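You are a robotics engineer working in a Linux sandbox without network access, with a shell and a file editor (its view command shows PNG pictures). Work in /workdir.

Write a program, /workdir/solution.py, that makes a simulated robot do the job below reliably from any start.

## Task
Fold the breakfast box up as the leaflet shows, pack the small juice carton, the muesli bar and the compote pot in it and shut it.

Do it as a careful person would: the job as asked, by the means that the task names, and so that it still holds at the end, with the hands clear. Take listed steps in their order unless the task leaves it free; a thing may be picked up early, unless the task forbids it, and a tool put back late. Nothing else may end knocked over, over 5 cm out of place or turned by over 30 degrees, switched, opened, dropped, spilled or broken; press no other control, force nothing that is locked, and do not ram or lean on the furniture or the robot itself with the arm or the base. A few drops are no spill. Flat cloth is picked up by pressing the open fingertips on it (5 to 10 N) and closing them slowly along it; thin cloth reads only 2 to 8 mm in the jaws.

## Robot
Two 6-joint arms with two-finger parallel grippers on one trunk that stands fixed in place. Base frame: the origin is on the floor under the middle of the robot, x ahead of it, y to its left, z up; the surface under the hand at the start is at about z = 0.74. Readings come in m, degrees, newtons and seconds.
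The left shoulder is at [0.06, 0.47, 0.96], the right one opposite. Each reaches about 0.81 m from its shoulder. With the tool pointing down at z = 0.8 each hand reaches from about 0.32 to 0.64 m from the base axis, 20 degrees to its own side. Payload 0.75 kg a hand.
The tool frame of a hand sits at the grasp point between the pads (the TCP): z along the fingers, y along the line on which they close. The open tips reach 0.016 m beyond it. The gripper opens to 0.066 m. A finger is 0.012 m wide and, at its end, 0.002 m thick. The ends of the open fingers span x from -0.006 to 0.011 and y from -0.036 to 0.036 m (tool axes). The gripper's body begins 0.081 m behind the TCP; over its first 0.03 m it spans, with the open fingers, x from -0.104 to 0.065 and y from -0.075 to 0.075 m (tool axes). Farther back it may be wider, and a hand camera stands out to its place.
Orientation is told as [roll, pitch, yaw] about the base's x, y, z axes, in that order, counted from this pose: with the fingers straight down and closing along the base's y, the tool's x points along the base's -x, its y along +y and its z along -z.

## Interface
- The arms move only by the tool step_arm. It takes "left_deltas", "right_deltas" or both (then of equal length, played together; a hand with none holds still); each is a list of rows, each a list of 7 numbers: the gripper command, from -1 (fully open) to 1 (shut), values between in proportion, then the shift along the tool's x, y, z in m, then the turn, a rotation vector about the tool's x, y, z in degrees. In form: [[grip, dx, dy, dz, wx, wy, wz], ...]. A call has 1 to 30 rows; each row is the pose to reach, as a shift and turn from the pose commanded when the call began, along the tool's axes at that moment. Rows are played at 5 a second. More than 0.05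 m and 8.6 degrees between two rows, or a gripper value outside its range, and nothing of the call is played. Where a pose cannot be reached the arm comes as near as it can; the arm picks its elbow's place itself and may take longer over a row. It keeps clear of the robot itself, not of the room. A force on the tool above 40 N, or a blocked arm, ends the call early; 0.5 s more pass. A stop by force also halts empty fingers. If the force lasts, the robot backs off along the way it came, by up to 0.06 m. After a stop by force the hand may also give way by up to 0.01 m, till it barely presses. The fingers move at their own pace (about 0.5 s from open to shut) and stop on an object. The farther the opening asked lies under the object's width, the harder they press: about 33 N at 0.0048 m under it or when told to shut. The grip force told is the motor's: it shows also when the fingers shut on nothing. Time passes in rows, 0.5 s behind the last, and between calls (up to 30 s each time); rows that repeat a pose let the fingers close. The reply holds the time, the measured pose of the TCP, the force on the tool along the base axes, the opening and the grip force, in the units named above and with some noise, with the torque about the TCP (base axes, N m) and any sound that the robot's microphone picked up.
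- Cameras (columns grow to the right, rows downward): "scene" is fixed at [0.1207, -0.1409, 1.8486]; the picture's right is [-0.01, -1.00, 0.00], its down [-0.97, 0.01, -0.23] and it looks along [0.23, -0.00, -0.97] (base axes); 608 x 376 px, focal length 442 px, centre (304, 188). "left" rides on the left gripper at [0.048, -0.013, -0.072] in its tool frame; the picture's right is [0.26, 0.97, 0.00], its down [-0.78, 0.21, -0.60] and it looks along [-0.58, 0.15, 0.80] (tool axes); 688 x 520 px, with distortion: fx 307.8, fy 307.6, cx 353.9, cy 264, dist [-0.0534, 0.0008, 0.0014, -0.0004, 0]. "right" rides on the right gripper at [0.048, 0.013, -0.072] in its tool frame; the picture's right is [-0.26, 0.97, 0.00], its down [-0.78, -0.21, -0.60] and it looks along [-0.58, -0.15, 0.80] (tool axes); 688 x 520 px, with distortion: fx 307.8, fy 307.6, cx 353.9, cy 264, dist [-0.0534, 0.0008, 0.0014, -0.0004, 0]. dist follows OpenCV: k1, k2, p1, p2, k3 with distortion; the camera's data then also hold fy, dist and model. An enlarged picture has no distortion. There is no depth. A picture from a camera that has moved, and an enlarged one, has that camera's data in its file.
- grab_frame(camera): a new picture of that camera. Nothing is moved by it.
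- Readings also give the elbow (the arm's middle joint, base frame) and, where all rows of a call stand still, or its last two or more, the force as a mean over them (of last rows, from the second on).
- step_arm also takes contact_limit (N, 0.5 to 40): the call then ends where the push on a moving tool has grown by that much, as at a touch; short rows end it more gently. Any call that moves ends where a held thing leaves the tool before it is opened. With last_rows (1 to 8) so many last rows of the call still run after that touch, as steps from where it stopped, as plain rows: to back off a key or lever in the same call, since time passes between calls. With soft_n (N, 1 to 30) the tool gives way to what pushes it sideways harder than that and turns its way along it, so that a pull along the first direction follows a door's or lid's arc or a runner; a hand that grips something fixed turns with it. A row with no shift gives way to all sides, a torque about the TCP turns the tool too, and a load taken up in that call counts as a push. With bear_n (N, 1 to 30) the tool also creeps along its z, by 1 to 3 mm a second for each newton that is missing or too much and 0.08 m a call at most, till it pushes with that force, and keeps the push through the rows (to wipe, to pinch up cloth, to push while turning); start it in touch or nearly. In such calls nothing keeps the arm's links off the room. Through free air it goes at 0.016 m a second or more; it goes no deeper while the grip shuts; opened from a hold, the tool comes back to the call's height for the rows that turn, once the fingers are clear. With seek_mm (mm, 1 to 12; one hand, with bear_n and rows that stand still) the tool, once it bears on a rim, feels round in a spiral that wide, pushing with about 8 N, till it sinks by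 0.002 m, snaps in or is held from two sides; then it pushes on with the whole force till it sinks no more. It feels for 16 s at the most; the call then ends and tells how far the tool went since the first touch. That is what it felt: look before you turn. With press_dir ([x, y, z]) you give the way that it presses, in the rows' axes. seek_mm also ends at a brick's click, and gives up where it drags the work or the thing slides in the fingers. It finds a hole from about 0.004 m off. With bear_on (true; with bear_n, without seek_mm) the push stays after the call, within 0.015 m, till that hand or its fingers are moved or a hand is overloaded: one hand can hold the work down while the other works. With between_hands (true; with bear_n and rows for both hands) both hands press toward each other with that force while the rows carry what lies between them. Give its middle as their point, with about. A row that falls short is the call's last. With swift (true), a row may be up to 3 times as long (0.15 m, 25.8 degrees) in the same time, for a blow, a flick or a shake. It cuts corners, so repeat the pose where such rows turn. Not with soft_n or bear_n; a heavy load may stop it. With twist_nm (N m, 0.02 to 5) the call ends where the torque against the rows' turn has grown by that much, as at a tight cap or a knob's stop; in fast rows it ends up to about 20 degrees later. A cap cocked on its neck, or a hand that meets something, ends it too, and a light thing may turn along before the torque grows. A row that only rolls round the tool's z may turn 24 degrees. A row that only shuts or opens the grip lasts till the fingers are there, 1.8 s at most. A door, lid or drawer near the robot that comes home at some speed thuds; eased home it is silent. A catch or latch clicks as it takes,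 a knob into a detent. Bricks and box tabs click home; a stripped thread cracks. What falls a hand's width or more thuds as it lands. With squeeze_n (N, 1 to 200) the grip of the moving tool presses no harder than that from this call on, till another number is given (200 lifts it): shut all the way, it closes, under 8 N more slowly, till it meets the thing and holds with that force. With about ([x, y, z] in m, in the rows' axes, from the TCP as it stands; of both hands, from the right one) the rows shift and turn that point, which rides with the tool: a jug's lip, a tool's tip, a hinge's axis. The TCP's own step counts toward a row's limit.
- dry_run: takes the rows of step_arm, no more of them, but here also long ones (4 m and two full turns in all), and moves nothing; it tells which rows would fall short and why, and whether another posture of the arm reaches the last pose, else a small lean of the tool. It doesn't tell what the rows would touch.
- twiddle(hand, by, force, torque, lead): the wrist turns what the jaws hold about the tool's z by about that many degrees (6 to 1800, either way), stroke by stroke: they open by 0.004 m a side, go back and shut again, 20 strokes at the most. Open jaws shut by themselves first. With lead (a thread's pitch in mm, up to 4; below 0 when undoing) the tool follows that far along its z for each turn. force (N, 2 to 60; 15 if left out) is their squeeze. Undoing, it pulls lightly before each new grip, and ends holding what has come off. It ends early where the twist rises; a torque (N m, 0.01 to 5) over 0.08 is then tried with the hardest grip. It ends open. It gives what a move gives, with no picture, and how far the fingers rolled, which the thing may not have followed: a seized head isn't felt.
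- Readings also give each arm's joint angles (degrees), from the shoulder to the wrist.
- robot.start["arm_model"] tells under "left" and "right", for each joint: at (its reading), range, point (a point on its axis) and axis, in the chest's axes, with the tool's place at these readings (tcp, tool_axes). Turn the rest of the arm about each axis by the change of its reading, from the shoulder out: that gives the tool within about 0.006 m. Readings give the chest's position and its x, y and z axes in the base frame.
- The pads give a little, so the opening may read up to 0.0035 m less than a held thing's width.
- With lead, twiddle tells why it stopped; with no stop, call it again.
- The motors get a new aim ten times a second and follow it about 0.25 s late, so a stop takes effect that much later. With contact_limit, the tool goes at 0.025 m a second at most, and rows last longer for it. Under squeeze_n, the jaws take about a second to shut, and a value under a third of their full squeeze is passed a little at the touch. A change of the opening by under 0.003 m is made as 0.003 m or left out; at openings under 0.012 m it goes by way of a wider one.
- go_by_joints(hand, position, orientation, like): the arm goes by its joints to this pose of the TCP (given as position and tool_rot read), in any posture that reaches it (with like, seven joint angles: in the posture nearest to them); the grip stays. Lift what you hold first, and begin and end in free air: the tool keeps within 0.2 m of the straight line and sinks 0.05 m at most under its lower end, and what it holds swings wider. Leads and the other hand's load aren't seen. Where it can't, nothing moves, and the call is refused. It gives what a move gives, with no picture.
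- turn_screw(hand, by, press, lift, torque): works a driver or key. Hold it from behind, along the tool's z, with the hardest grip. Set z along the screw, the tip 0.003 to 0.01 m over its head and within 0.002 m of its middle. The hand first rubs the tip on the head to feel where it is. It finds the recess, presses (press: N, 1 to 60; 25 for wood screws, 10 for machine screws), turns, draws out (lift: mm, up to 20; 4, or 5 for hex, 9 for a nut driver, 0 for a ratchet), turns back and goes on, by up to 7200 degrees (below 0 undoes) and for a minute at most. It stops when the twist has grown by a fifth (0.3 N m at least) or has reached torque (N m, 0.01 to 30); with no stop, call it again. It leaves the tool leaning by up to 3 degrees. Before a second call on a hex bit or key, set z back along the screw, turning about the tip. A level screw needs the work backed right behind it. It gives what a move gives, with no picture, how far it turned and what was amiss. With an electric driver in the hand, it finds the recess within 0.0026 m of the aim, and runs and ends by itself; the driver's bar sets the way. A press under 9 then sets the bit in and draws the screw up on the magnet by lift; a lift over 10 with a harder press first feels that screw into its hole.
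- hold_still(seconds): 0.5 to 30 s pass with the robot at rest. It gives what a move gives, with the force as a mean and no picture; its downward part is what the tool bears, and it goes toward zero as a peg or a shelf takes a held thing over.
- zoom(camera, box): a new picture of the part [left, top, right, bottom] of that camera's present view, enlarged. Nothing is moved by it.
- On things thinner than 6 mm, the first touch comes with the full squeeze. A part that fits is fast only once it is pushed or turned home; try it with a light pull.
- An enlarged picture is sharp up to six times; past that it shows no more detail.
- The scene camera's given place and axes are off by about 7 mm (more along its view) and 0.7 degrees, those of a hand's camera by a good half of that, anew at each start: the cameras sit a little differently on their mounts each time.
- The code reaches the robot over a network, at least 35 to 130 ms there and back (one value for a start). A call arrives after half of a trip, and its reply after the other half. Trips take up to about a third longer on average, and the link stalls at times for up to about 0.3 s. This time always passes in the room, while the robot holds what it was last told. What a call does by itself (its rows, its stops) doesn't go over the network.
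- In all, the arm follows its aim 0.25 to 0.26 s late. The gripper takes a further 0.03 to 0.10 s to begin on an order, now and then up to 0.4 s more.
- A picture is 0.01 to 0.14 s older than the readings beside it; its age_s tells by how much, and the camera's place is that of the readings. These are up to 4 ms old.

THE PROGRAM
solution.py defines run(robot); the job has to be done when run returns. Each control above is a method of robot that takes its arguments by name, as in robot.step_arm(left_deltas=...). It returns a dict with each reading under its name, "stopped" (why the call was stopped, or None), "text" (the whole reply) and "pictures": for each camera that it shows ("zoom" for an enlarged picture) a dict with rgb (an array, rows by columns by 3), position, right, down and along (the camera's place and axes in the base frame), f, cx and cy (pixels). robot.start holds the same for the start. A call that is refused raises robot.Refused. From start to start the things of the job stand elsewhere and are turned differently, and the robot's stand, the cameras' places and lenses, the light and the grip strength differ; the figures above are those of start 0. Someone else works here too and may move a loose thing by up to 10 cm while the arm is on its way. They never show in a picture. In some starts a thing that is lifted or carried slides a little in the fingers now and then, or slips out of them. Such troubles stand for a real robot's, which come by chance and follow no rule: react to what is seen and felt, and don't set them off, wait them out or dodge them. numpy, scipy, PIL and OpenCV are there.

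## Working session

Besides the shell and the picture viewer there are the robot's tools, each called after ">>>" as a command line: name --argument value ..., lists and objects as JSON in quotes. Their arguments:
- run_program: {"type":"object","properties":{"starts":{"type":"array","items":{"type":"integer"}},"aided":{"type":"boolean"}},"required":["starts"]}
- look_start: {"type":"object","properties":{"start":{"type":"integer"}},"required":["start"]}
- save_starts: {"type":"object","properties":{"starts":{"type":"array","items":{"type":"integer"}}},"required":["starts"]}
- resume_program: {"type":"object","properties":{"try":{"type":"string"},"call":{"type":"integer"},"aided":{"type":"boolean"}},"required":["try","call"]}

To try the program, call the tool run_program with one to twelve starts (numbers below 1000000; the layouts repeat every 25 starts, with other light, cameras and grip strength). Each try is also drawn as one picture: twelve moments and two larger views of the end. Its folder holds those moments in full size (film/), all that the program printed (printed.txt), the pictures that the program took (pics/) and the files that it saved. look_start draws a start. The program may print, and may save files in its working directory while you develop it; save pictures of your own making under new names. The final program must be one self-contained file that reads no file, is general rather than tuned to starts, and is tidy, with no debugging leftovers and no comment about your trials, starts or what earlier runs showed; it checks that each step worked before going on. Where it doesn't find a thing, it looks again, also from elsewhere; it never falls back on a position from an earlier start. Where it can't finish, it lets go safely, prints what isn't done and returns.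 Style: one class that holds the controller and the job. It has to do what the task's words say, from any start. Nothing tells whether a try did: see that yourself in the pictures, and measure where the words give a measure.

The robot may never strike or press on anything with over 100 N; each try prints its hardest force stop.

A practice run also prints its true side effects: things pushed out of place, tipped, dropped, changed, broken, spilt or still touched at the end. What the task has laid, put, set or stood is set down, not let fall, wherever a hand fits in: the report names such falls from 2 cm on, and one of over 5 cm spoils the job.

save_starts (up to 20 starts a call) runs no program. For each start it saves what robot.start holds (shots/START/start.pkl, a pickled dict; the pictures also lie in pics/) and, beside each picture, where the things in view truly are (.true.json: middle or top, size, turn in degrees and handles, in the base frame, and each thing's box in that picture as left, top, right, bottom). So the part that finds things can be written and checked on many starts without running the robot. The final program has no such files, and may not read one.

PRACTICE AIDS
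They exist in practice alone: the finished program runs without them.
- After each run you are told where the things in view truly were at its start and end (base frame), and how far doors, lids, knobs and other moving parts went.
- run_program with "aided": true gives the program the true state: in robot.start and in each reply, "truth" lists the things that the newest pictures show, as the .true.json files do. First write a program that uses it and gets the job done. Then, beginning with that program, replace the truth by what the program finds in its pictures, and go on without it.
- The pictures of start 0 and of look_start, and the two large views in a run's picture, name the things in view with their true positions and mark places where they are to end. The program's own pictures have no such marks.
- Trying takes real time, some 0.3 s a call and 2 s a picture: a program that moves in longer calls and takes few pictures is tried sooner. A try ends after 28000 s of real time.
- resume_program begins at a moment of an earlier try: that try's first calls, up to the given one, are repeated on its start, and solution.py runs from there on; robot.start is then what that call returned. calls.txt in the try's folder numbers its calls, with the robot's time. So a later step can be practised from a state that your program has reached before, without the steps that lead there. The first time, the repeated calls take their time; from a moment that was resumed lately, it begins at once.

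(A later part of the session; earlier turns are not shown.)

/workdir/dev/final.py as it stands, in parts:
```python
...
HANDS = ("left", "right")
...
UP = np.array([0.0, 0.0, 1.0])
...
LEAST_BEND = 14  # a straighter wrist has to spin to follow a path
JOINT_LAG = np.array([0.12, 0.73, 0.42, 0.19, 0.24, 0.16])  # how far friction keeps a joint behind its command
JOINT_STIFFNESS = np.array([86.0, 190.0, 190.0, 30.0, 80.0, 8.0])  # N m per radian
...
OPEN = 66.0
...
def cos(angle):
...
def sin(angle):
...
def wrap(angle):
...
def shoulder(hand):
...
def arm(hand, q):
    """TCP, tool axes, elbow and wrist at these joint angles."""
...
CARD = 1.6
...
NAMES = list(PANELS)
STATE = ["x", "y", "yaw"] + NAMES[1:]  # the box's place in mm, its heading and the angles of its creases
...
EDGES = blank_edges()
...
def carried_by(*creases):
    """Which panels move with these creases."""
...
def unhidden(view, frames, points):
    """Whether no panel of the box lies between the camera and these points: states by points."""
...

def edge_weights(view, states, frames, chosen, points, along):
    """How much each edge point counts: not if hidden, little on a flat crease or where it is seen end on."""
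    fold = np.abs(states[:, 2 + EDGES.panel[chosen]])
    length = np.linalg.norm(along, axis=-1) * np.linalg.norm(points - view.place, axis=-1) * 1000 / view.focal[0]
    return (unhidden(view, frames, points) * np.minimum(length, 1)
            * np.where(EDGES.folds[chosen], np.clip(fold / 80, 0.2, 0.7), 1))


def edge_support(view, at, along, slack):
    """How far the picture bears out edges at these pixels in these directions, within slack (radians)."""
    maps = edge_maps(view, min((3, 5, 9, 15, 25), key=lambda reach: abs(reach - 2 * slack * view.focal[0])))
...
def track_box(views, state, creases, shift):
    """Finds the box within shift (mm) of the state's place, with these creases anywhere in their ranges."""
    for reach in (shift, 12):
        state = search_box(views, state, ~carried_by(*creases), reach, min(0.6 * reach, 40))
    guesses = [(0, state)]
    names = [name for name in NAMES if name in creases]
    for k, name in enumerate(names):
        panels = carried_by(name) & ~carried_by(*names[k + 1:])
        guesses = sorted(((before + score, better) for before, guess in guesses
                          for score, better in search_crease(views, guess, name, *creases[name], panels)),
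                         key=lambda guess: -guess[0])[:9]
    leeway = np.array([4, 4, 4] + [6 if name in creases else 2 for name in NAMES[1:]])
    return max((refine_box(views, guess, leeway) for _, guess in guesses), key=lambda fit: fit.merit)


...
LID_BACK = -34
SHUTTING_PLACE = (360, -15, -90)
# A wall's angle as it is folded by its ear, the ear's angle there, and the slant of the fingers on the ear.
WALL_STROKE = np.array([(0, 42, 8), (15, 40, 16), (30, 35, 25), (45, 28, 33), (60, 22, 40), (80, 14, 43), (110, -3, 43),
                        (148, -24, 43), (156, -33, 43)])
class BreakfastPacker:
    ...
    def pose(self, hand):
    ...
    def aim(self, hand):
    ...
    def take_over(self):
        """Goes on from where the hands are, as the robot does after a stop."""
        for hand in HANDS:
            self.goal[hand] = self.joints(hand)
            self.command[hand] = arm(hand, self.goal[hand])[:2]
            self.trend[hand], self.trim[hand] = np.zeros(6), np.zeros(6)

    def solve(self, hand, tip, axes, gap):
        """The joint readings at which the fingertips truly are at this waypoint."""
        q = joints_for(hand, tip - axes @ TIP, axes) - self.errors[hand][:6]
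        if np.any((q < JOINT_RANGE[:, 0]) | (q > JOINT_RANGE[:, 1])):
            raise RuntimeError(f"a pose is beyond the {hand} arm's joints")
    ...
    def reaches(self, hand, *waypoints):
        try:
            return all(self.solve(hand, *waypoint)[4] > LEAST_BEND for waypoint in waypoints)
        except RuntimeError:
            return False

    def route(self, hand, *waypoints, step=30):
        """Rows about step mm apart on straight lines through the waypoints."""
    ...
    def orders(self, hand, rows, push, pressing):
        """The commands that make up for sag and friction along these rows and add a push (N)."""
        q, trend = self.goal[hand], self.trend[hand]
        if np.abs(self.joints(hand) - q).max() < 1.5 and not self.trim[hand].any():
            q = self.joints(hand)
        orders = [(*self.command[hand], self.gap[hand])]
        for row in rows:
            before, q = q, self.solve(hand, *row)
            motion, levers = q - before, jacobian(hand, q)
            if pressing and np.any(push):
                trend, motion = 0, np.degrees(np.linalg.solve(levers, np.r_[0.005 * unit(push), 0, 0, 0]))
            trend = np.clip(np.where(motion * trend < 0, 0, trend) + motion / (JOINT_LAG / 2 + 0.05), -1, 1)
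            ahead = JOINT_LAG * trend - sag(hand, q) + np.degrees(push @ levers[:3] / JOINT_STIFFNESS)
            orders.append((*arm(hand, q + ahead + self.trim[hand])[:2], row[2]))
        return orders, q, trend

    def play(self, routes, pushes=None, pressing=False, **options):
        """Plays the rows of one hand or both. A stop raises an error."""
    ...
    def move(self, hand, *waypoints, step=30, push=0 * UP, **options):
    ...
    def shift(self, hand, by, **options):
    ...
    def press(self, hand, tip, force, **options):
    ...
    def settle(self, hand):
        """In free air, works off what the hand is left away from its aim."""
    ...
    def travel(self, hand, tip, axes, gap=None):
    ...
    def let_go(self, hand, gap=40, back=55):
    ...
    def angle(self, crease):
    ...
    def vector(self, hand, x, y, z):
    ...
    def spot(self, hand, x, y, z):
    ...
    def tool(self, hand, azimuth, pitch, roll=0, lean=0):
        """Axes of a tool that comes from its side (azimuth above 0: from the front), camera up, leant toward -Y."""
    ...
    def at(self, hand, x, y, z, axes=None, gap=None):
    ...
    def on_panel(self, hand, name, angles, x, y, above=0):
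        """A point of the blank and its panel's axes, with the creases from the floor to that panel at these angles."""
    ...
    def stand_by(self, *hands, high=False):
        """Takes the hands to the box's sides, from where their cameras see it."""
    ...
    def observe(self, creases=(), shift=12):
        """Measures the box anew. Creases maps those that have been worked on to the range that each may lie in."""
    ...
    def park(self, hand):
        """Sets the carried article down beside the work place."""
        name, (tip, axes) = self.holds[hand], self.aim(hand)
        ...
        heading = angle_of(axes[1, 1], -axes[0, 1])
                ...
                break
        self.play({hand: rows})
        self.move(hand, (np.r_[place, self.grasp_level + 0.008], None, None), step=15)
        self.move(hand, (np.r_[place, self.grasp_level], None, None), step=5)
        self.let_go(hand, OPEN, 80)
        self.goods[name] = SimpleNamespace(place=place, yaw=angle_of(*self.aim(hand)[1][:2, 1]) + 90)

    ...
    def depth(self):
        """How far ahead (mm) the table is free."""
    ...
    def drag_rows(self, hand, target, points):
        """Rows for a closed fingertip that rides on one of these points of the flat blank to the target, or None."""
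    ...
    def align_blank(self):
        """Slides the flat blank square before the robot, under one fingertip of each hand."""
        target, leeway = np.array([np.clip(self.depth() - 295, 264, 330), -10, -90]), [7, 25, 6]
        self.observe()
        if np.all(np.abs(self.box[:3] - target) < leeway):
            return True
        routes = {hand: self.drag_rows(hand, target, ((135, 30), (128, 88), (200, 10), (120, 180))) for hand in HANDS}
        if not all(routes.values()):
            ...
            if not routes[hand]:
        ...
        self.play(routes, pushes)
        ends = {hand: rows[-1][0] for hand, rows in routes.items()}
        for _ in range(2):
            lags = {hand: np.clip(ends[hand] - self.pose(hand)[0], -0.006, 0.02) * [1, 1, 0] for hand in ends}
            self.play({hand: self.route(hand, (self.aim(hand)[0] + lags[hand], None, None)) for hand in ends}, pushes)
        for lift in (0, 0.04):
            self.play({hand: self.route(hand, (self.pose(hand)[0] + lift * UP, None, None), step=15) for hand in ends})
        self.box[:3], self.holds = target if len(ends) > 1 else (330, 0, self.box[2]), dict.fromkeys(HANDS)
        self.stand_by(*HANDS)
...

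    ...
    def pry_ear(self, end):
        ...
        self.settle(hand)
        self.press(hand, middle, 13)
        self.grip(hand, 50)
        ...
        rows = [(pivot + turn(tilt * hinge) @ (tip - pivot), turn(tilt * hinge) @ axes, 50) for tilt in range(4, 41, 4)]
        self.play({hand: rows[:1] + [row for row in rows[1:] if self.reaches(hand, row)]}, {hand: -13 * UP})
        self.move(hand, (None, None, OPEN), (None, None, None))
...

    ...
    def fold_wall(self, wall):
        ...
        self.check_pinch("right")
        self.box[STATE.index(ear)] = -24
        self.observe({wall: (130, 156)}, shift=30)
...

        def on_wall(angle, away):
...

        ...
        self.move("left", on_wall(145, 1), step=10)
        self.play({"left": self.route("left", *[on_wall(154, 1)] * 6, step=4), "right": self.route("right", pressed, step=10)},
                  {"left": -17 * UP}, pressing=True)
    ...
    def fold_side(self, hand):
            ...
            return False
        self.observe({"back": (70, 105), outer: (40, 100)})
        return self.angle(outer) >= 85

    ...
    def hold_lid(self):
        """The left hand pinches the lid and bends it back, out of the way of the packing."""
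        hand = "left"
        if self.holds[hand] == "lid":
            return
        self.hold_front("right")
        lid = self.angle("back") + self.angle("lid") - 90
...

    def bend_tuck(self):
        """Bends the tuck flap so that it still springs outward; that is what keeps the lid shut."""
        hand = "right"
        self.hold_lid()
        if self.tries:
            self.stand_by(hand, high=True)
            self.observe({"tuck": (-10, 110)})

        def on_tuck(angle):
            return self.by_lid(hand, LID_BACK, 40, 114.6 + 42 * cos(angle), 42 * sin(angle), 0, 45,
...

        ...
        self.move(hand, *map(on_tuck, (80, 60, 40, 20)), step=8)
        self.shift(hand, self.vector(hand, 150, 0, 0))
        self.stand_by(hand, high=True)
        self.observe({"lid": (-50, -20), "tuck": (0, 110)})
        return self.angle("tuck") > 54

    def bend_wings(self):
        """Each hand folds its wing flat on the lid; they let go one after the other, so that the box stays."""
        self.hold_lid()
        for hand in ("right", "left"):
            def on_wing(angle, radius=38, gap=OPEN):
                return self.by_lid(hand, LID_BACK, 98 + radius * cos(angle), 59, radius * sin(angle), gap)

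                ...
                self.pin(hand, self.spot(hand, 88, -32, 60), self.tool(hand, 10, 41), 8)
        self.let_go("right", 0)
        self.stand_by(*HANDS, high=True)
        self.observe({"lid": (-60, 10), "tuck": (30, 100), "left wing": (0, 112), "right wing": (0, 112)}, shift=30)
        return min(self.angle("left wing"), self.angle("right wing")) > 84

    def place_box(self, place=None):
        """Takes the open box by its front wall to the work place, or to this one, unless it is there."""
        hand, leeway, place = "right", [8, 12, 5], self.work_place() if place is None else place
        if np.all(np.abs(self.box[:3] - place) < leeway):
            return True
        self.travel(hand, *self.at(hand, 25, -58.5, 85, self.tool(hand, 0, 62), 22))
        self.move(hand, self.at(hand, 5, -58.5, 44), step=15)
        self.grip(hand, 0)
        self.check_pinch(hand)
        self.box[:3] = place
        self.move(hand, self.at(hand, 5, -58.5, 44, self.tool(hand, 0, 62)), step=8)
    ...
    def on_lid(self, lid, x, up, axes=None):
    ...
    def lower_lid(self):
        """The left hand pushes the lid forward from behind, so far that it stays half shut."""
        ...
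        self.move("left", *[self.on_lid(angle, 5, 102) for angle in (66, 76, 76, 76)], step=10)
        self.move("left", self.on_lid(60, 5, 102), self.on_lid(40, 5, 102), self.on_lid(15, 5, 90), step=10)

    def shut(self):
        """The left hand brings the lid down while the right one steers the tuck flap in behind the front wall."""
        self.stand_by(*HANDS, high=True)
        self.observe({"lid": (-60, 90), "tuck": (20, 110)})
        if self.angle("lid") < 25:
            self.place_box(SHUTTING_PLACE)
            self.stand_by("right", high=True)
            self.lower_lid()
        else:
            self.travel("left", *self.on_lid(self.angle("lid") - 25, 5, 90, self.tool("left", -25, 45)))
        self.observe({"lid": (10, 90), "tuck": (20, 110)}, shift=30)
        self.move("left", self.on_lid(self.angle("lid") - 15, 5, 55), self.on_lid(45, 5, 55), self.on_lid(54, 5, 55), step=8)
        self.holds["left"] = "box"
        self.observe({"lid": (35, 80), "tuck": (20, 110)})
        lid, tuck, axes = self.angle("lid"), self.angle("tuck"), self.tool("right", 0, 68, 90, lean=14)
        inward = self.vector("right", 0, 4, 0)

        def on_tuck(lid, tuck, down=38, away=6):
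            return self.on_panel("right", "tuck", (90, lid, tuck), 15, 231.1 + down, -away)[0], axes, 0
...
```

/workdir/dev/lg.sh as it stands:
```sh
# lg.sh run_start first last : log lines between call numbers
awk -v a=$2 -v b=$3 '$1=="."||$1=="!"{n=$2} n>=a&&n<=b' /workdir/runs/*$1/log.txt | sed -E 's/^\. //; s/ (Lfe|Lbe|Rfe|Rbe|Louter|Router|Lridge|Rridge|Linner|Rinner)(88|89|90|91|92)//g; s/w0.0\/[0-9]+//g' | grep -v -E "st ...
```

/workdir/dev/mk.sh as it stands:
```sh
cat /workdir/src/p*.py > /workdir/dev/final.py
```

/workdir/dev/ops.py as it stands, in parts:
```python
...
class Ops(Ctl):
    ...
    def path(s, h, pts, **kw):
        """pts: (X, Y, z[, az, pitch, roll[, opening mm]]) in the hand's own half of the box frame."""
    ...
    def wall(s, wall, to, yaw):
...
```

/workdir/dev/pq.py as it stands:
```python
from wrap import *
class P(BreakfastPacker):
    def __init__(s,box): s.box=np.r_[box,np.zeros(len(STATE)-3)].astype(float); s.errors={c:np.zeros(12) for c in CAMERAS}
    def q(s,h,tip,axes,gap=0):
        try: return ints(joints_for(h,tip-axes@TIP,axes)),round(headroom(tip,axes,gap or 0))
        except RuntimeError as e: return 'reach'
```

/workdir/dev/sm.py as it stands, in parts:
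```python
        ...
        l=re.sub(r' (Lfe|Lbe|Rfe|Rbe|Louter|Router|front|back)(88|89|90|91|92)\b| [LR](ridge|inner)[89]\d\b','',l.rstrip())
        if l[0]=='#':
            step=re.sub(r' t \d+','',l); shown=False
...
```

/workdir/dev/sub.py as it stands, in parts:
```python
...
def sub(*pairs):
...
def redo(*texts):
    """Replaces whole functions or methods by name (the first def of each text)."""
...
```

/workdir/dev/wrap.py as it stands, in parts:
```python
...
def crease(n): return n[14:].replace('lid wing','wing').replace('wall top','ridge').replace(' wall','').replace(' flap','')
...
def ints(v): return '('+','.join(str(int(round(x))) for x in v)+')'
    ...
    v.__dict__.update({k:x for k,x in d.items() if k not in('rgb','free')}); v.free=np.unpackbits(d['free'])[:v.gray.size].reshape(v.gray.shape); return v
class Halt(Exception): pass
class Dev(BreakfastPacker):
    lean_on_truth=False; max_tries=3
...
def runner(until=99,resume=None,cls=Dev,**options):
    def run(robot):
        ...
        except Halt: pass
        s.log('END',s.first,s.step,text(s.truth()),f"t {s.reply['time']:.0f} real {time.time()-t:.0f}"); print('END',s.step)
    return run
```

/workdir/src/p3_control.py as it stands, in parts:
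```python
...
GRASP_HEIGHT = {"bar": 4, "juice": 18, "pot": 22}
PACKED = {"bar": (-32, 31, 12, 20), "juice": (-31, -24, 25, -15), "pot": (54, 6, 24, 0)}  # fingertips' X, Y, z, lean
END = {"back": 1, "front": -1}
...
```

View /workdir/dev/a.png

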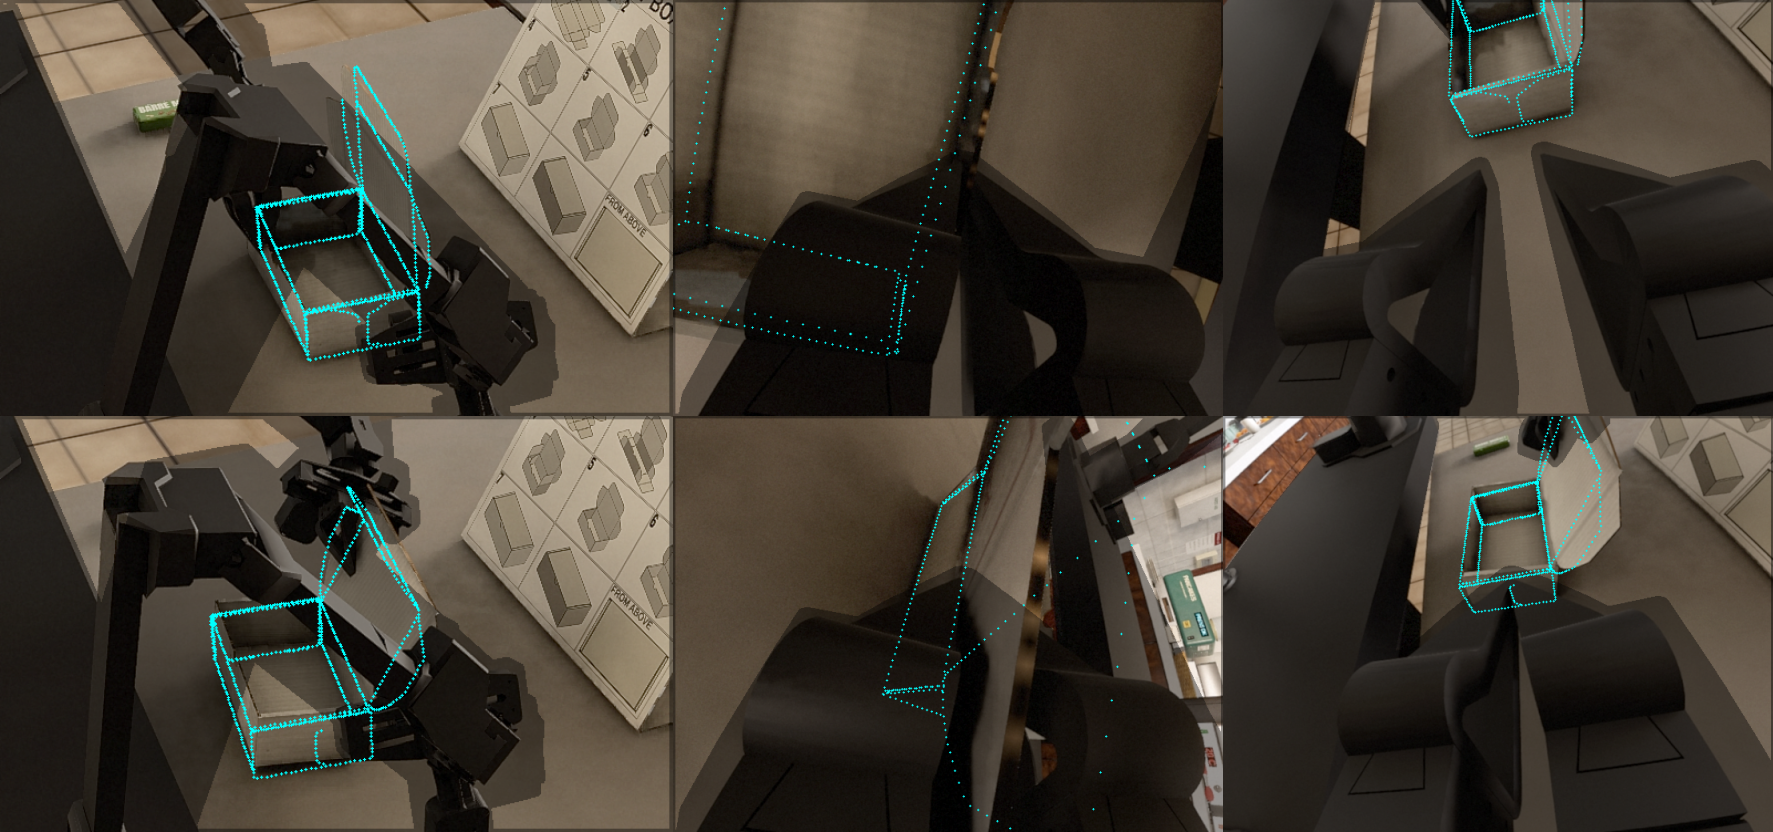

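```bash
cd /workdir/dev; cp final.py final_073.py; python - <<'E'
from sub import *
# vision
redo('''def edge_weights(view, states, frames, chosen, points, along):
    """How much each edge point counts: not if hidden, little on a flat crease or where it is seen end on."""
    panel = EDGES.panel[chosen]
    length = np.linalg.norm(along, axis=-1) * np.linalg.norm(points - view.place, axis=-1) * 1000 / view.focal[0]
    weight = np.minimum(length, 1) * np.where(EDGES.folds[chosen], np.clip(np.abs(states[:, 2 + panel]) / 80, 0.2, 0.7), 1)
    for hand in HANDS:
        ears = carried_by(f"{hand} front ear", f"{hand} back ear")[panel]
        weight[np.ix_(states[:, STATE.index(f"{hand} outer")] > 65, ears)] = 0
    return weight * unhidden(view, frames, points)
''')
sub('[6 if name in creases else 2 for name in NAMES[1:]])','[6 if name in creases else 0.3 if name.startswith(HANDS) else 2 for name in NAMES[1:]])')
# control
sub('''            return all(self.solve(hand, *waypoint)[4] > LEAST_BEND for waypoint in waypoints)
''','''            return all(q[4] > LEAST_BEND and np.linalg.norm((arm(hand, q)[3] - shoulder(hand))[:2]) > LEAST_REACH
                       for q in (self.solve(hand, *waypoint) for waypoint in waypoints))
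''','JOINT_LAG = np','LEAST_REACH = 0.17  # with the wrist nearer to the shoulder, forces are read far too high\nJOINT_LAG = np',
'''        for row in rows:
            before, q = q, self.solve(hand, *row)
''','''        for k, row in enumerate(rows):
            before, q = q, self.solve(hand, *row)
            force = push * min((k + 1) / 3, 1) if pressing else push
''','np.degrees(push @ levers[:3] / JOINT_STIFFNESS)','np.degrees(force @ levers[:3] / JOINT_STIFFNESS)')
redo('''    def press(self, hand, tip, force, step=3, **options):
        rows = self.route(hand, (tip, None, None), step=step)
        self.play({hand: rows + rows[-1:] * (3 - len(rows))}, {hand: -force * UP}, pressing=True, **options)
''')
sub('self.press(hand, middle, 13)','self.press(hand, middle, 11)','{hand: -13 * UP}','{hand: -11 * UP}','on_wall(154, 1)] * 6','on_wall(154, 1)] * 7')
sub('''        self.play({hand: rows})
        self.move(hand, (np.r_[place, self.grasp_level + 0.008], None, None), step=15)
        self.move(hand, (np.r_[place, self.grasp_level], None, None), step=5)
''','''        self.trim[hand] = np.zeros(6)
        self.play({hand: rows})
        self.move(hand, (np.r_[place, self.grasp_level + 0.01], None, None), step=15)
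        self.settle(hand)
        self.move(hand, (np.r_[place, self.grasp_level + 0.002], None, None), step=5)
''')
# align
sub('''        target, leeway = np.array([np.clip(self.depth() - 295, 264, 330), -10, -90]), [7, 25, 6]
        self.observe()
        if np.all(np.abs(self.box[:3] - target) < leeway):
            return True
''','''        low, high = np.array([257, -35, -96]), np.array([np.clip(self.depth() - 288, 272, 350), 15, -84])
        low[0] = max(low[0], high[0] - 60)
        target, leeway = (low + high) / 2, (high - low) / 2
        self.observe()
        if np.all(np.abs(self.box[:3] - target) < leeway):
            return True
''','''        routes = {hand: self.drag_rows(hand, target, ((135''','''        beyond = target + np.clip(target - self.box[:3], [-4, -4, -1], [4, 4, 1])
        routes = {hand: self.drag_rows(hand, beyond, ((135''',
'''        ends = {hand: rows[-1][0] for hand, rows in routes.items()}
        for _ in range(2):
            lags = {hand: np.clip(ends[hand] - self.pose(hand)[0], -0.006, 0.02) * [1, 1, 0] for hand in ends}
            self.play({hand: self.route(hand, (self.aim(hand)[0] + lags[hand], None, None)) for hand in ends}, pushes)
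''','','step=15) for hand in ends})','step=15) for hand in routes})','if len(ends) > 1','if len(routes) > 1')
sub('self.box[STATE.index(ear)] = -24','self.box[[STATE.index(ear), STATE.index(f"left {wall} ear")]] = -24, -6')
sub('''        self.observe({"back": (70, 105), outer: (40, 100)})
''','''        self.observe({"back": (70, 105)} if self.clicks >= 2 else {"back": (70, 105), outer: (40, 100)})
''')
# flaps
sub('''        hand = "right"
        self.hold_lid()
        if self.tries:
            self.stand_by(hand, high=True)
            self.observe({"tuck": (-10, 110)})
''','''        hand = "right"
''','''        self.stand_by(hand, high=True)
        self.observe({"lid": (-50, -20), "tuck": (0, 110)})
        return self.angle("tuck") > 54
''','','''        self.hold_lid()
        for hand in ("right", "left"):
            def on_wing''','''        for hand in ("right", "left"):
            def on_wing''','''        self.let_go("right", 0)
        self.stand_by(*HANDS, high=True)
        self.observe({"lid": (-60, 10), "tuck": (30, 100), "left wing": (0, 112), "right wing": (0, 112)}, shift=30)
        return min(self.angle("left wing"), self.angle("right wing")) > 84
''','''        self.let_go("right", 0)

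    def bend_flaps(self):
        creases = {"lid": (-60, 20), "tuck": (0, 100), "left wing": (0, 112), "right wing": (0, 112)}
        if self.tries:
            self.stand_by(*HANDS, high=True)
            self.observe(creases)
        self.hold_lid()
        if self.angle("tuck") < 48:
            self.bend_tuck()
        self.bend_wings()
        self.stand_by(*HANDS, high=True)
        self.observe(creases, shift=30)
        return self.angle("tuck") > 45 and min(self.angle("left wing"), self.angle("right wing")) > 86
''','''        if self.holds[hand] == "lid":
            return
''','','''        self.shift(hand, self.vector(hand, 150, 0, 0))
''','''        self.shift(hand, self.vector(hand, 150, 0, 0))
        self.box[STATE.index("tuck")] = 60
''')
redo('''    def shut(self):
        self.stand_by(*HANDS, high=True)
        self.observe({"lid": (-60, 95)})
        if self.angle("lid") < 25:
            self.place_box(SHUTTING_PLACE)
            self.stand_by("right", high=True)
            self.lower_lid()
        if self.angle("lid") < 66:
            self.observe({"lid": (10, 70), "tuck": (20, 110)}, shift=30)
            self.tuck_in()
        else:
            self.travel("right", *self.over_lid(self.angle("lid") - 15, 0))
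        self.press_lid()
        self.box[STATE.index("tuck")] = 89
        self.stand_by(*HANDS)
        self.observe({"lid": (20, 95)})
        return self.angle("lid") > 86
''')
sub('''        self.move("left", self.on_lid(60, 5, 102), self.on_lid(40, 5, 102), self.on_lid(15, 5, 90), step=10)
''','''        self.move("left", self.on_lid(60, 5, 102), self.on_lid(40, 5, 102), self.on_lid(15, 5, 102), step=10)
        self.box[STATE.index("lid")] = 39
        self.stand_by("left", high=True)

    def by_rear_tip(self, point, lean, gap):
        axes = self.tool("right", 0, 82, lean=lean)
        return point - gap / 2000 * self.vector("right", 0, cos(lean), sin(lean)), axes, gap

    def across_corner(self, lid, tuck, spread=0):
        """The right hand's waypoint with one fingertip on the lid and one on the tuck flap, equally far from their crease."""
        point = self.on_panel("right", "lid", (90, lid), 0, 231.1 - CORNER_GRIP, CARD / 2)[0]
        return self.by_rear_tip(point, lid + tuck / 2 - 90, min(2 * CORNER_GRIP * cos(tuck / 2) + 1 + spread, OPEN))

    def over_lid(self, lid, lean):
        return self.by_rear_tip(self.on_panel("right", "lid", (90, lid), 0, 231.1 - CORNER_GRIP, CARD)[0], lean, OPEN)

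    def tuck_in(self):
        """Pinching across the lid's front corner bends the tuck flap in, so that it goes down behind the front wall."""
        hand, lid, tuck = "right", self.angle("lid"), self.angle("tuck")
        tip, axes, gap = self.across_corner(lid, tuck)
        self.travel(hand, tip - 0.035 * axes[:, 2], axes, gap)
        self.settle(hand)
        self.move(hand, (tip, None, None), self.across_corner(max(lid + 2, 52), tuck), step=8)
        self.move(hand, *[self.across_corner(55, angle) for angle in np.linspace(tuck, 116 + 3 * self.tries, 8)[1:]], step=8)
        self.settle(hand)
        self.move(hand, self.across_corner(62, 116 + 3 * self.tries), self.across_corner(69, 112), step=6)
        self.move(hand, *[self.across_corner(69, 112 - spread, spread) for spread in (5, 10, 15, 20)], self.over_lid(70, 10))
        self.box[STATE.index("lid")] = 70

    def press_lid(self):
        """Presses the lid home under one fingertip, unless something is in its way."""
        hand = "right"
        for lid in (80, 85, 89):
            if lid > self.angle("lid"):
                self.move(hand, self.over_lid(lid, 0), step=6)
                if self.pose(hand)[0][2] > self.aim(hand)[0][2] + 0.005:
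                    break
        else:
            self.press(hand, self.over_lid(91, 0)[0], 4)
        self.shift(hand, 70 * UP, step=15)
''','SHUTTING_PLACE = (360, -15, -90)\n','SHUTTING_PLACE = (360, -15, -90)\nCORNER_GRIP = 36\n')
E
cat > ../solution.py <<'E'
import sys; sys.path.insert(0,'/workdir/dev')
import wrap
run = wrap.runner(resume={12:'073_start12/21', 0:'073_start0/21'}, max_tries=2, patch=lambda s: setattr(s,'first',20))
E
grep -h '^#21' ../runs/073*/log.txt; cat > /tmp/t.py <<'E'
import sys; sys.path.insert(0,'/workdir/dev')
from pq import *
p=P((355,-15,-90)); p.box[4]=90
for w in [p.across_corner(39,50),p.across_corner(39,63),p.across_corner(55,116),p.across_corner(69,112),p.over_lid(70,10),p.over_lid(90,0)]: print(p.q('right',*w),ints((w[0]-p.spot('right',0,0,0))*1000),round(w[2]))
E
python /tmp/t.py
```

```text
#21 shut  try 0 call 518 t 851
#21 shut  try 0 call 561 t 917
#21 shut  try 1 call 600 t 982
#21 shut  try 2 call 632 t 1037
#21 shut  try 0 call 567 t 875
#21 shut  try 1 call 608 t 935
#21 shut  try 2 call 632 t 967
#21 shut  try 0 call 532 t 882
#21 shut  try 1 call 567 t 948
#21 shut  try 0 call 623 t 951
#21 shut  try 1 call 676 t 1030
#21 shut  try 2 call 715 t 1097
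#21 shut  try 0 call 606 t 962
('(49,48,51,25,92,139)', 126) (-21,0,134) 66
('(51,44,58,20,84,139)', 121) (-21,0,130) 62
('(66,31,90,-25,44,170)', 49) (-24,0,96) 39
('(72,33,97,-49,41,-165)', 23) (-32,0,74) 41
('(64,33,88,-7,48,157)', 49) (-48,0,78) 66
('(60,37,84,5,52,147)', 50) (-53,0,57) 66
```

```bash
cd /workdir/dev; python - <<'E'
from sub import *
sub('self.tool("right", 0, 82, lean=lean)','self.tool("right", 0, 86, 180, lean)')
E
python /tmp/t.py
```

```text
('(50,54,41,23,99,-38)', 126) (-21,0,134) 66
('(52,49,49,18,91,-38)', 123) (-21,0,130) 62
('(67,34,85,-25,51,-10)', 49) (-24,0,96) 39
('(73,36,91,-46,47,11)', 25) (-32,0,74) 41
('(65,36,82,-9,55,-21)', 52) (-48,0,78) 66
('(61,40,78,2,59,-30)', 50) (-53,0,57) 66
```

>>> resume_program --try "073_start12" --call 561 --aided true

```text
start 12: the program ran to its end; ended at 1029 s after 70 calls; force stops 0; side effects: none; picture: runs/074_start12/film.png
truly, at the start (base frame, m): breakfast box middle [0.276, -0.142, 0.741], turned -125.0 degrees; small juice carton middle [0.281, -0.406, 0.756], turned 172.0 degrees; breakfast box inside top [0.279, -0.145, 0.742], turned -125.0 degrees; muesli bar middle [0.434, 0.272, 0.749], turned -119.0 degrees; compote pot middle [0.42, -0.362, 0.759], turned 168.0 degrees; breakfast box left front ear middle [0.281, 0.013, 0.741], turned to -0.0 degrees (shut 90.0, open 0.0); breakfast box left outer wall middle [0.354, -0.032, 0.741], turned to -0.0 degrees (shut 90.0, open 0.0); breakfast box left wall top middle [0.372, -0.007, 0.741], turned to -0.0 degrees (shut 90.0, open 0.0); breakfast box left inner wall middle [0.39, 0.018, 0.741], turned to -0.0 degrees (shut 90.0, open 0.0); breakfast box front wall middle [0.205, -0.092, 0.741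], turned to 0.0 degrees (shut 90.0, open 0.0); breakfast box left back ear middle [0.421, -0.087, 0.741], turned to 0.0 degrees (shut 90.0, open 0.0); breakfast box back wall middle [0.347, -0.193, 0.741], turned to 0.0 degrees (shut 90.0, open 0.0); breakfast box right lid wing middle [0.35, -0.342, 0.741], turned to 0.0 degrees (shut 90.0, open 0.0); breakfast box right back ear middle [0.271, -0.298, 0.741], turned to 0.0 degrees (shut 90.0, open 0.0); breakfast box right inner wall middle [0.162, -0.303, 0.741], turned to -0.0 degrees (shut 90.0, open 0.0); breakfast box right wall top middle [0.179, -0.278, 0.741], turned to -0.0 degrees (shut 90.0, open 0.0)
truly, at the end (base frame, m): breakfast box middle [0.41, -0.005, 0.741], turned -75.0 degrees; small juice carton middle [0.374, 0.015, 0.758], turned 105.0 degrees; compote pot middle [0.429, -0.054, 0.759], turned 77.0 degrees; breakfast box left wall top middle [0.384, 0.096, 0.799], turned to 89.5 degrees (shut 90.0, open 0.0); breakfast box left lid wing middle [0.382, 0.087, 0.815], turned to 95.3 degrees (shut 90.0, open 0.0); breakfast box left outer wall middle [0.383, 0.098, 0.77], turned to 89.6 degrees (shut 90.0, open 0.0); breakfast box left inner wall middle [0.385, 0.093, 0.77], turned to 90.1 degrees (shut 90.0, open 0.0); breakfast box right lid wing middle [0.43, -0.1, 0.815], turned to 91.1 degrees (shut 90.0, open 0.0); breakfast box right wall top middle [0.436, -0.105, 0.799], turned to 95.3 degrees (shut 90.0, open 0.0); breakfast box right front ear middle [0.405, -0.113, 0.768], turned to 89.5 degrees (shut 90.0, open 0.0); breakfast box right outer wall middle [0.437, -0.107, 0.77], turned to 89.6 degrees (shut 90.0, open 0.0); breakfast box right inner wall middle [0.435, -0.103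, 0.77], turned to 84.8 degrees (shut 90.0, open 0.0); breakfast box lid middle [0.42, -0.002, 0.832], turned to 54.0 degrees (shut 90.0, open 0.0); breakfast box tuck flap middle [0.349, -0.021, 0.86], turned to 43.9 degrees (shut 90.0, open 0.0); breakfast box back wall middle [0.466, 0.01, 0.77], turned to 91.3 degrees (shut 90.0, open 0.0); breakfast box front wall middle [0.354, -0.019, 0.77], turned to 90.9 degrees (shut 90.0, open 0.0)
truly, parts that move: breakfast box left front ear turns from 90 (shut) to 0 (open) degrees: -0 at the start, -17.7 to 159.9 on the way, 89.5 at the end; breakfast box left outer wall turns from 90 (shut) to 0 (open) degrees: -0 at the start, -0 to 90.8 on the way, 89.6 at the end; breakfast box left wall top turns from 90 (shut) to 0 (open) degrees: -0 at the start, -0 to 102.9 on the way, 89.5 at the end; breakfast box left inner wall turns from 90 (shut) to 0 (open) degrees: -0 at the start, -0.2 to 104.8 on the way, 90.1 at the end; breakfast box front wall turns from 90 (shut) to 0 (open) degrees: 0 at the start, 0 to 149.4 on the way, 90.9 at the end; breakfast box left back ear turns from 90 (shut) to 0 (open) degrees: 0 at the start, -17.1 to 162.1 on the way, 89.5 at the end; breakfast box back wall turns from 90 (shut) to 0 (open) degrees: 0 at the start, 0 to 148.7 on the way, 91.3 at the end; breakfast box right lid wing turns from 90 (shut) to 0 (open) degrees: 0 at the start, 0 to 172 on the way, 91.1 at the end
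END shut
```

```bash
cd /workdir; sh dev/lg.sh 074_start12 514 800 | sed -E 's/ (Rfe|Rbe|Rridge|Rinner)[0-9]+//g'
```

```text
O 60 (357,-20,-90) front91 back90 lid-35 tuck56 Lwing95 Rwing91 share 0.46 u1.2 err (0,-1,0) ?lid
#21 shut  try 0 call 565 t 918
O 61 (357,-20,-90) front91 back90 lid-35 tuck56 Lwing95 Rwing91 share 0.46 u0.6 err (0,-1,0) ?lid
572 lower_lid:3 L(-192,143,114)e(-2,1,-1)F(-2,-11,4)
573 lower_lid:4 L(-58,141,114)e(2,-2,2)F(-6,-12,4)
574 lower_lid:7 L(-12,65,160)e(-2,3,-1)F(1,1,-6) back91 lid-3
575 lower_lid:8 L(-8,-17,120)e(-3,5,-1)F(9,12,-4) lid51
576 lower_lid:9 L(-8,-35,89)e(-3,5,1)F(0,2,5) lid73
577 lower_lid:10 L(-5,38,160)e(0,1,1)F(-10,-11,0) lid39
O 62 (357,-20,-90) front91 back90 lid41 tuck54 Lwing95 Rwing91 share 0.49 u0.6 err (0,-1,0) ?lid ?tuck
583 tuck_in:4 R(3,-13,165)e(0,-2,3)F(17,-13,-3)w65/0
584 settle:9 R(4,-9,161)e(2,2,-2)F(18,-15,-3)w65/0
585 settle:9 R(2,-8,163)e(0,2,1)F(-8,6,1)w65/0
586 settle:9 R(1,-10,162)e(-1,0,0)F(5,-5,-1)w65/0
587 tuck_in:6 R(-1,-37,112)e(-1,-1,-1)F(-17,12,-1)w65/0 lid51
588 tuck_in:7 R(-3,-30,94)e(-3,-6,-1)F(-14,5,-3)w39/0 x369 y-12 yaw-84 lid62 tuck77
589 settle:9 R(-1,-28,94)e(-1,-4,-2)F(-11,3,-1)w39/0 x373 tuck74
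590 settle:9 R(1,-26,94)e(1,-2,-2)F(0,-2,-2)w39/1
591 settle:9 R(0,-23,97)e(0,1,1)F(7,-4,-2)w39/0 tuck77
592 tuck_in:9 R(0,-26,77)e(0,6,3)F(-1,1,4)w42/0 x382 yaw-86 lid70 tuck71
593 tuck_in:10 R(2,-41,81)e(2,8,3)F(11,-5,0)w64/0 tuck57
594 press_lid:5 R(2,-45,74)e(2,7,3)F(9,-5,1)w64/0 lid79
595 press_lid:5 R(1,-45,67)e(1,7,3)F(3,0,2)w64/0 lid83
596 press_lid:5 R(1,-46,62)e(1,7,3)F(-3,2,4)w64/0 lid86
597 press_lid:9 R(1,-46,58)e(1,7,3)F(4,-2,10)w66/0 lid88 tuck46
598 press_lid:10 R(3,-40,129)e(2,6,1)F(0,0,-7)w66/0 lid52
O 63 (385,-15,-87) front92 back90 lid52 tuck45 Lwing95 Rwing91 share 0.42 u0.4 err (0,-1,0) BAD tuck+43
#21 shut  try 1 call 603 t 985
O 64 (385,-15,-87) front92 back90 lid52 tuck45 Lwing95 Rwing91 share 0.43 u0.4 err (0,-2,0) BAD tuck+42
O 65 (385,-15,-87) front93 back90 lid52 tuck45 Lwing95 Rwing91 share 0.53 u0.7 err (0,-2,0)
613 tuck_in:4 R(3,-29,147)e(1,0,1)F(16,-13,-3)w66/0
614 tuck_in:6 R(0,-39,110)e(0,0,1)F(-18,14,-3)w66/0 lid54
615 tuck_in:7 R(-2,-27,96)e(-2,-4,0)F(-14,6,-2)w39/0 x399 y-5 yaw-80 lid63 tuck74
616 settle:9 R(-2,-27,96)e(-2,-3,0)F(-15,5,-3)w39/0
617 settle:9 R(4,-18,96)e(4,5,0)F(-14,8,-4)w39/0 x410 yaw-75 tuck68
618 settle:9 R(1,-22,96)e(1,2,1)F(3,-1,1)w39/0 tuck65
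619 tuck_in:9 R(-1,-31,76)e(-1,1,2)F(-2,1,4)w42/0 lid72 tuck63
620 tuck_in:10 R(-1,-47,79)e(-1,2,1)F(12,-6,2)w64/0 tuck57
621 press_lid:5 R(0,-51,73)e(0,2,2)F(13,-10,1)w63/0 lid80
622 press_lid:5 R(-1,-51,66)e(-1,2,2)F(-2,2,4)w64/0 lid84
623 press_lid:5 R(-1,-51,60)e(-1,2,2)F(-2,2,5)w63/0 lid87
624 press_lid:9 R(-1,-52,58)e(-1,2,2)F(0,-1,13)w66/0 tuck46
625 press_lid:10 R(-2,-50,126)e(-1,2,-2)F(0,0,-6)w66/0 lid54 tuck44
O 66 (412,-7,-76) front91 back89 lid54 tuck44 Lwing95 Rwing91 share 0.40 u0.4 err (0,-1,0) BAD tuck+44
END 22 shut  (410,-5,-75) front91 back89 lid54 tuck44 Lwing95 Rwing91 t 1027 real 298
```

```bash
cd /workdir/dev; python - <<'E'
from sub import *
redo('''    def tuck_in(self):
        """The left hand backs the box. The right one pinches across the lid's front corner, which bends the tuck flap
        in, and takes it down behind the front wall."""
        self.travel("left", *self.at("left", -10, 85, 55, self.tool("left", -28, 35), 0))
        self.move("left", self.at("left", 12, 68, 38))
        self.settle("left")
        self.move("left", self.at("left", 12, 59, 38), step=5)
        self.holds["left"] = "box"
        self.observe({"lid": (10, 70), "tuck": (20, 110)})
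        hand, lid, tuck, bent = "right", self.angle("lid"), self.angle("tuck"), 116 + 2 * self.tries
        (tip, axes, gap), inward = self.across_corner(lid, tuck), self.vector(hand, 0, 2.5 + 0.5 * self.tries, 0)
        self.travel(hand, tip - 0.035 * axes[:, 2], axes, gap)
        self.move(hand, (tip, None, None), self.across_corner(max(lid + 2, 52), tuck), step=8)
        self.play({hand: [self.across_corner(55, angle) for angle in np.linspace(tuck, bent, 9)],
                   "left": self.route("left", (None, None, None))}, {hand: inward, "left": -0.4 * inward})
        self.move(hand, self.across_corner(62, bent), self.across_corner(69, 112), step=6, push=inward)
        self.move(hand, *[self.across_corner(69, 112 - spread, spread) for spread in (5, 10, 15, 20)], self.over_lid(70, 10))
        self.move("left", self.at("left", -10, 85, 55))
        self.box[STATE.index("lid")], self.holds["left"] = 70, None
''')
sub('''        self.box[STATE.index("lid")] = 39
        self.stand_by("left", high=True)
''','''        self.observe({"lid": (10, 70)}, shift=30)
''','''            self.observe({"lid": (10, 70), "tuck": (20, 110)}, shift=30)
''','')
E
```

```text
(no output)
```

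>>> resume_program --try "073_start12" --call 561 --aided true

```text
start 12: the program ran to its end; ended at 990 s after 46 calls; force stops 0; side effects: none; picture: runs/075_start12/film.png
truly, at the start (base frame, m): breakfast box middle [0.276, -0.142, 0.741], turned -125.0 degrees; small juice carton middle [0.281, -0.406, 0.756], turned 172.0 degrees; breakfast box inside top [0.279, -0.145, 0.742], turned -125.0 degrees; muesli bar middle [0.434, 0.272, 0.749], turned -119.0 degrees; compote pot middle [0.42, -0.362, 0.759], turned 168.0 degrees; breakfast box left front ear middle [0.281, 0.013, 0.741], turned to -0.0 degrees (shut 90.0, open 0.0); breakfast box left outer wall middle [0.354, -0.032, 0.741], turned to -0.0 degrees (shut 90.0, open 0.0); breakfast box left wall top middle [0.372, -0.007, 0.741], turned to -0.0 degrees (shut 90.0, open 0.0); breakfast box left inner wall middle [0.39, 0.018, 0.741], turned to -0.0 degrees (shut 90.0, open 0.0); breakfast box front wall middle [0.205, -0.092, 0.741], turned to 0.0 degrees (shut 90.0, open 0.0); breakfast box left back ear middle [0.421, -0.087, 0.741], turned to 0.0 degrees (shut 90.0, open 0.0); breakfast box back wall middle [0.347, -0.193, 0.741], turned to 0.0 degrees (shut 90.0, open 0.0); breakfast box right lid wing middle [0.35, -0.342, 0.741], turned to 0.0 degrees (shut 90.0, open 0.0); breakfast box right back ear middle [0.271, -0.298, 0.741], turned to 0.0 degrees (shut 90.0, open 0.0); breakfast box right inner wall middle [0.162, -0.303, 0.741], turned to -0.0 degrees (shut 90.0, open 0.0); breakfast box right wall top middle [0.179, -0.278, 0.741], turned to -0.0 degrees (shut 90.0, open 0.0)
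truly, at the end (base frame, m): breakfast box right wall top middle [0.353, -0.125, 0.799], turned to 95.4 degrees (shut 90.0, open 0.0); breakfast box right front ear middle [0.32, -0.126, 0.769], turned to 89.5 degrees (shut 90.0, open 0.0); breakfast box right outer wall middle [0.353, -0.127, 0.77], turned to 89.6 degrees (shut 90.0, open 0.0); breakfast box right inner wall middle [0.353, -0.122, 0.77], turned to 84.8 degrees (shut 90.0, open 0.0); breakfast box right lid wing middle [0.352, -0.118, 0.775], turned to 91.1 degrees (shut 90.0, open 0.0); breakfast box left wall top middle [0.344, 0.083, 0.799], turned to 89.5 degrees (shut 90.0, open 0.0)
truly, parts that move: breakfast box left front ear turns from 90 (shut) to 0 (open) degrees: -0 at the start, -0 to 89.5 on the way, 89.5 at the end; breakfast box left outer wall turns from 90 (shut) to 0 (open) degrees: -0 at the start, -0 to 89.6 on the way, 89.6 at the end; breakfast box left wall top turns from 90 (shut) to 0 (open) degrees: -0 at the start, -0 to 89.6 on the way, 89.5 at the end; breakfast box left inner wall turns from 90 (shut) to 0 (open) degrees: -0 at the start, -0 to 90.2 on the way, 90.1 at the end; breakfast box front wall turns from 90 (shut) to 0 (open) degrees: 0 at the start, 0 to 90 on the way, 89.1 at the end; breakfast box left back ear turns from 90 (shut) to 0 (open) degrees: 0 at the start, 0 to 89.5 on the way, 89.5 at the end; breakfast box back wall turns from 90 (shut) to 0 (open) degrees: 0 at the start, 0 to 91.3 on the way, 91.3 at the end; breakfast box right lid wing turns from 90 (shut) to 0 (open) degrees: 0 at the start, 0 to 91.1 on the way, 91.1 at the end
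The box is folded, packed and shut.
END shut
```

```bash
cd /workdir; sed -i 's/s\/w0.0/s\/ (Rfe|Rbe|Rridge|Rinner)(8[3-7]|9[3-6])\/\/g; s\/w0.0/' dev/lg.sh; sh dev/lg.sh 075_start12 576 800
```

```text
576 lower_lid:9 L(-8,-34,90)e(-3,5,2)F(0,3,5) lid73
577 lower_lid:10 L(-5,38,160)e(0,1,1)F(-9,-11,0) lid39
O 62 (357,-20,-90) front90 back91 lid39 tuck56 Lwing95 Rwing91 share 0.50 u0.4 err (-1,-1,0)
583 tuck_in:3 L(9,86,58)e(-1,1,3)F(-11,-14,5)
584 tuck_in:4 L(-12,67,35)e(0,-1,-3)F(11,15,-9)
585 settle:9 L(-12,67,40)e(0,-1,2)F(3,4,-6)
586 tuck_in:6 L(-13,62,37)e(-1,3,-1)F(9,14,-9)
O 63 (356,-20,-90) front90 back91 lid39 tuck56 Lwing95 Rwing91 share 0.49 u0.7 err (0,-1,0)
591 tuck_in:11 R(1,-12,163)e(-2,-3,0)F(17,-14,-2)w65/0
592 tuck_in:12 R(-2,-36,113)e(-2,0,1)F(-17,12,-3)w65/1 lid50
593 tuck_in:13 R(0,-23,97)e(0,2,2)F(-13,4,-2)w39/1 L(-13,62,37)e(-1,2,-1)F(8,15,-8) lid53 tuck116
594 tuck_in:15 R(-1,-29,77)e(-1,3,2)F(-2,0,5)w42/1 lid66
595 tuck_in:16 R(-1,-47,82)e(-1,1,3)F(11,-4,3)w64/1 x353 tuck103
596 tuck_in:17 L(10,86,60)e(0,1,5)F(-11,-14,4)
597 press_lid:5 R(-1,-51,75)e(-1,1,4)F(13,-6,2)w64/0 lid76 tuck100
598 press_lid:5 R(-2,-52,68)e(-2,1,4)F(-2,2,6)w63/0 lid80 tuck98
599 press_lid:5 R(-2,-53,62)e(-2,0,3)F(-2,1,4)w63/0 lid85 tuck94
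600 press_lid:9 R(0,-53,54)e(0,0,-2)F(-4,2,6)w64/0 lid91 tuck89
601 press_lid:10 R(-1,-54,125)e(0,-1,1)F(-2,1,-6)w64/0 x348 y-21 yaw-87
O 64 (350,-23,-88) front89 back91 lid91 tuck89 Lwing95 Rwing91 share 0.43 u0.4 err (0,-2,0)
END 22 shut  (348,-21,-87) front89 back91 lid91 tuck89 Lwing95 Rwing91 t 990 real 236
```

```bash
cd /workdir/dev; python - <<'E'
from sub import *
sub('self.across_corner(69, 112), step','self.across_corner(70, 112), step','self.across_corner(69, 112 - spread','self.across_corner(70, 112 - spread',
'self.over_lid(70, 10)','self.over_lid(72, 10)','self.aim(hand)[0][2] + 0.005','self.aim(hand)[0][2] + 0.007','"juice": (-31, -24, 25, -15)','"juice": (-31, -22, 25, -15)')
s=open('wrap.py').read()
s=s.replace("class Halt(Exception): pass","class Halt(Exception): pass\nfinal.print=lambda t: None if t.startswith('Trouble') else print(t[:60])").replace("; print('END',s.step)","")
open('wrap.py','w').write(s)
s=open('sm.py').read()
s=s.replace("        if l[0]=='#':","        l=re.sub(r' BAD( (L[bf]e\\+\\d+|[xy][-+][45]))+(?=$| \\?)','',l)\n        if l[0]=='#':")
open('sm.py','w').write(s)
E
cat > ../solution.py <<'E'
import sys; sys.path.insert(0,'/workdir/dev')
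import wrap
run = wrap.runner(max_tries=4)
E
```

```text
(no output)
```

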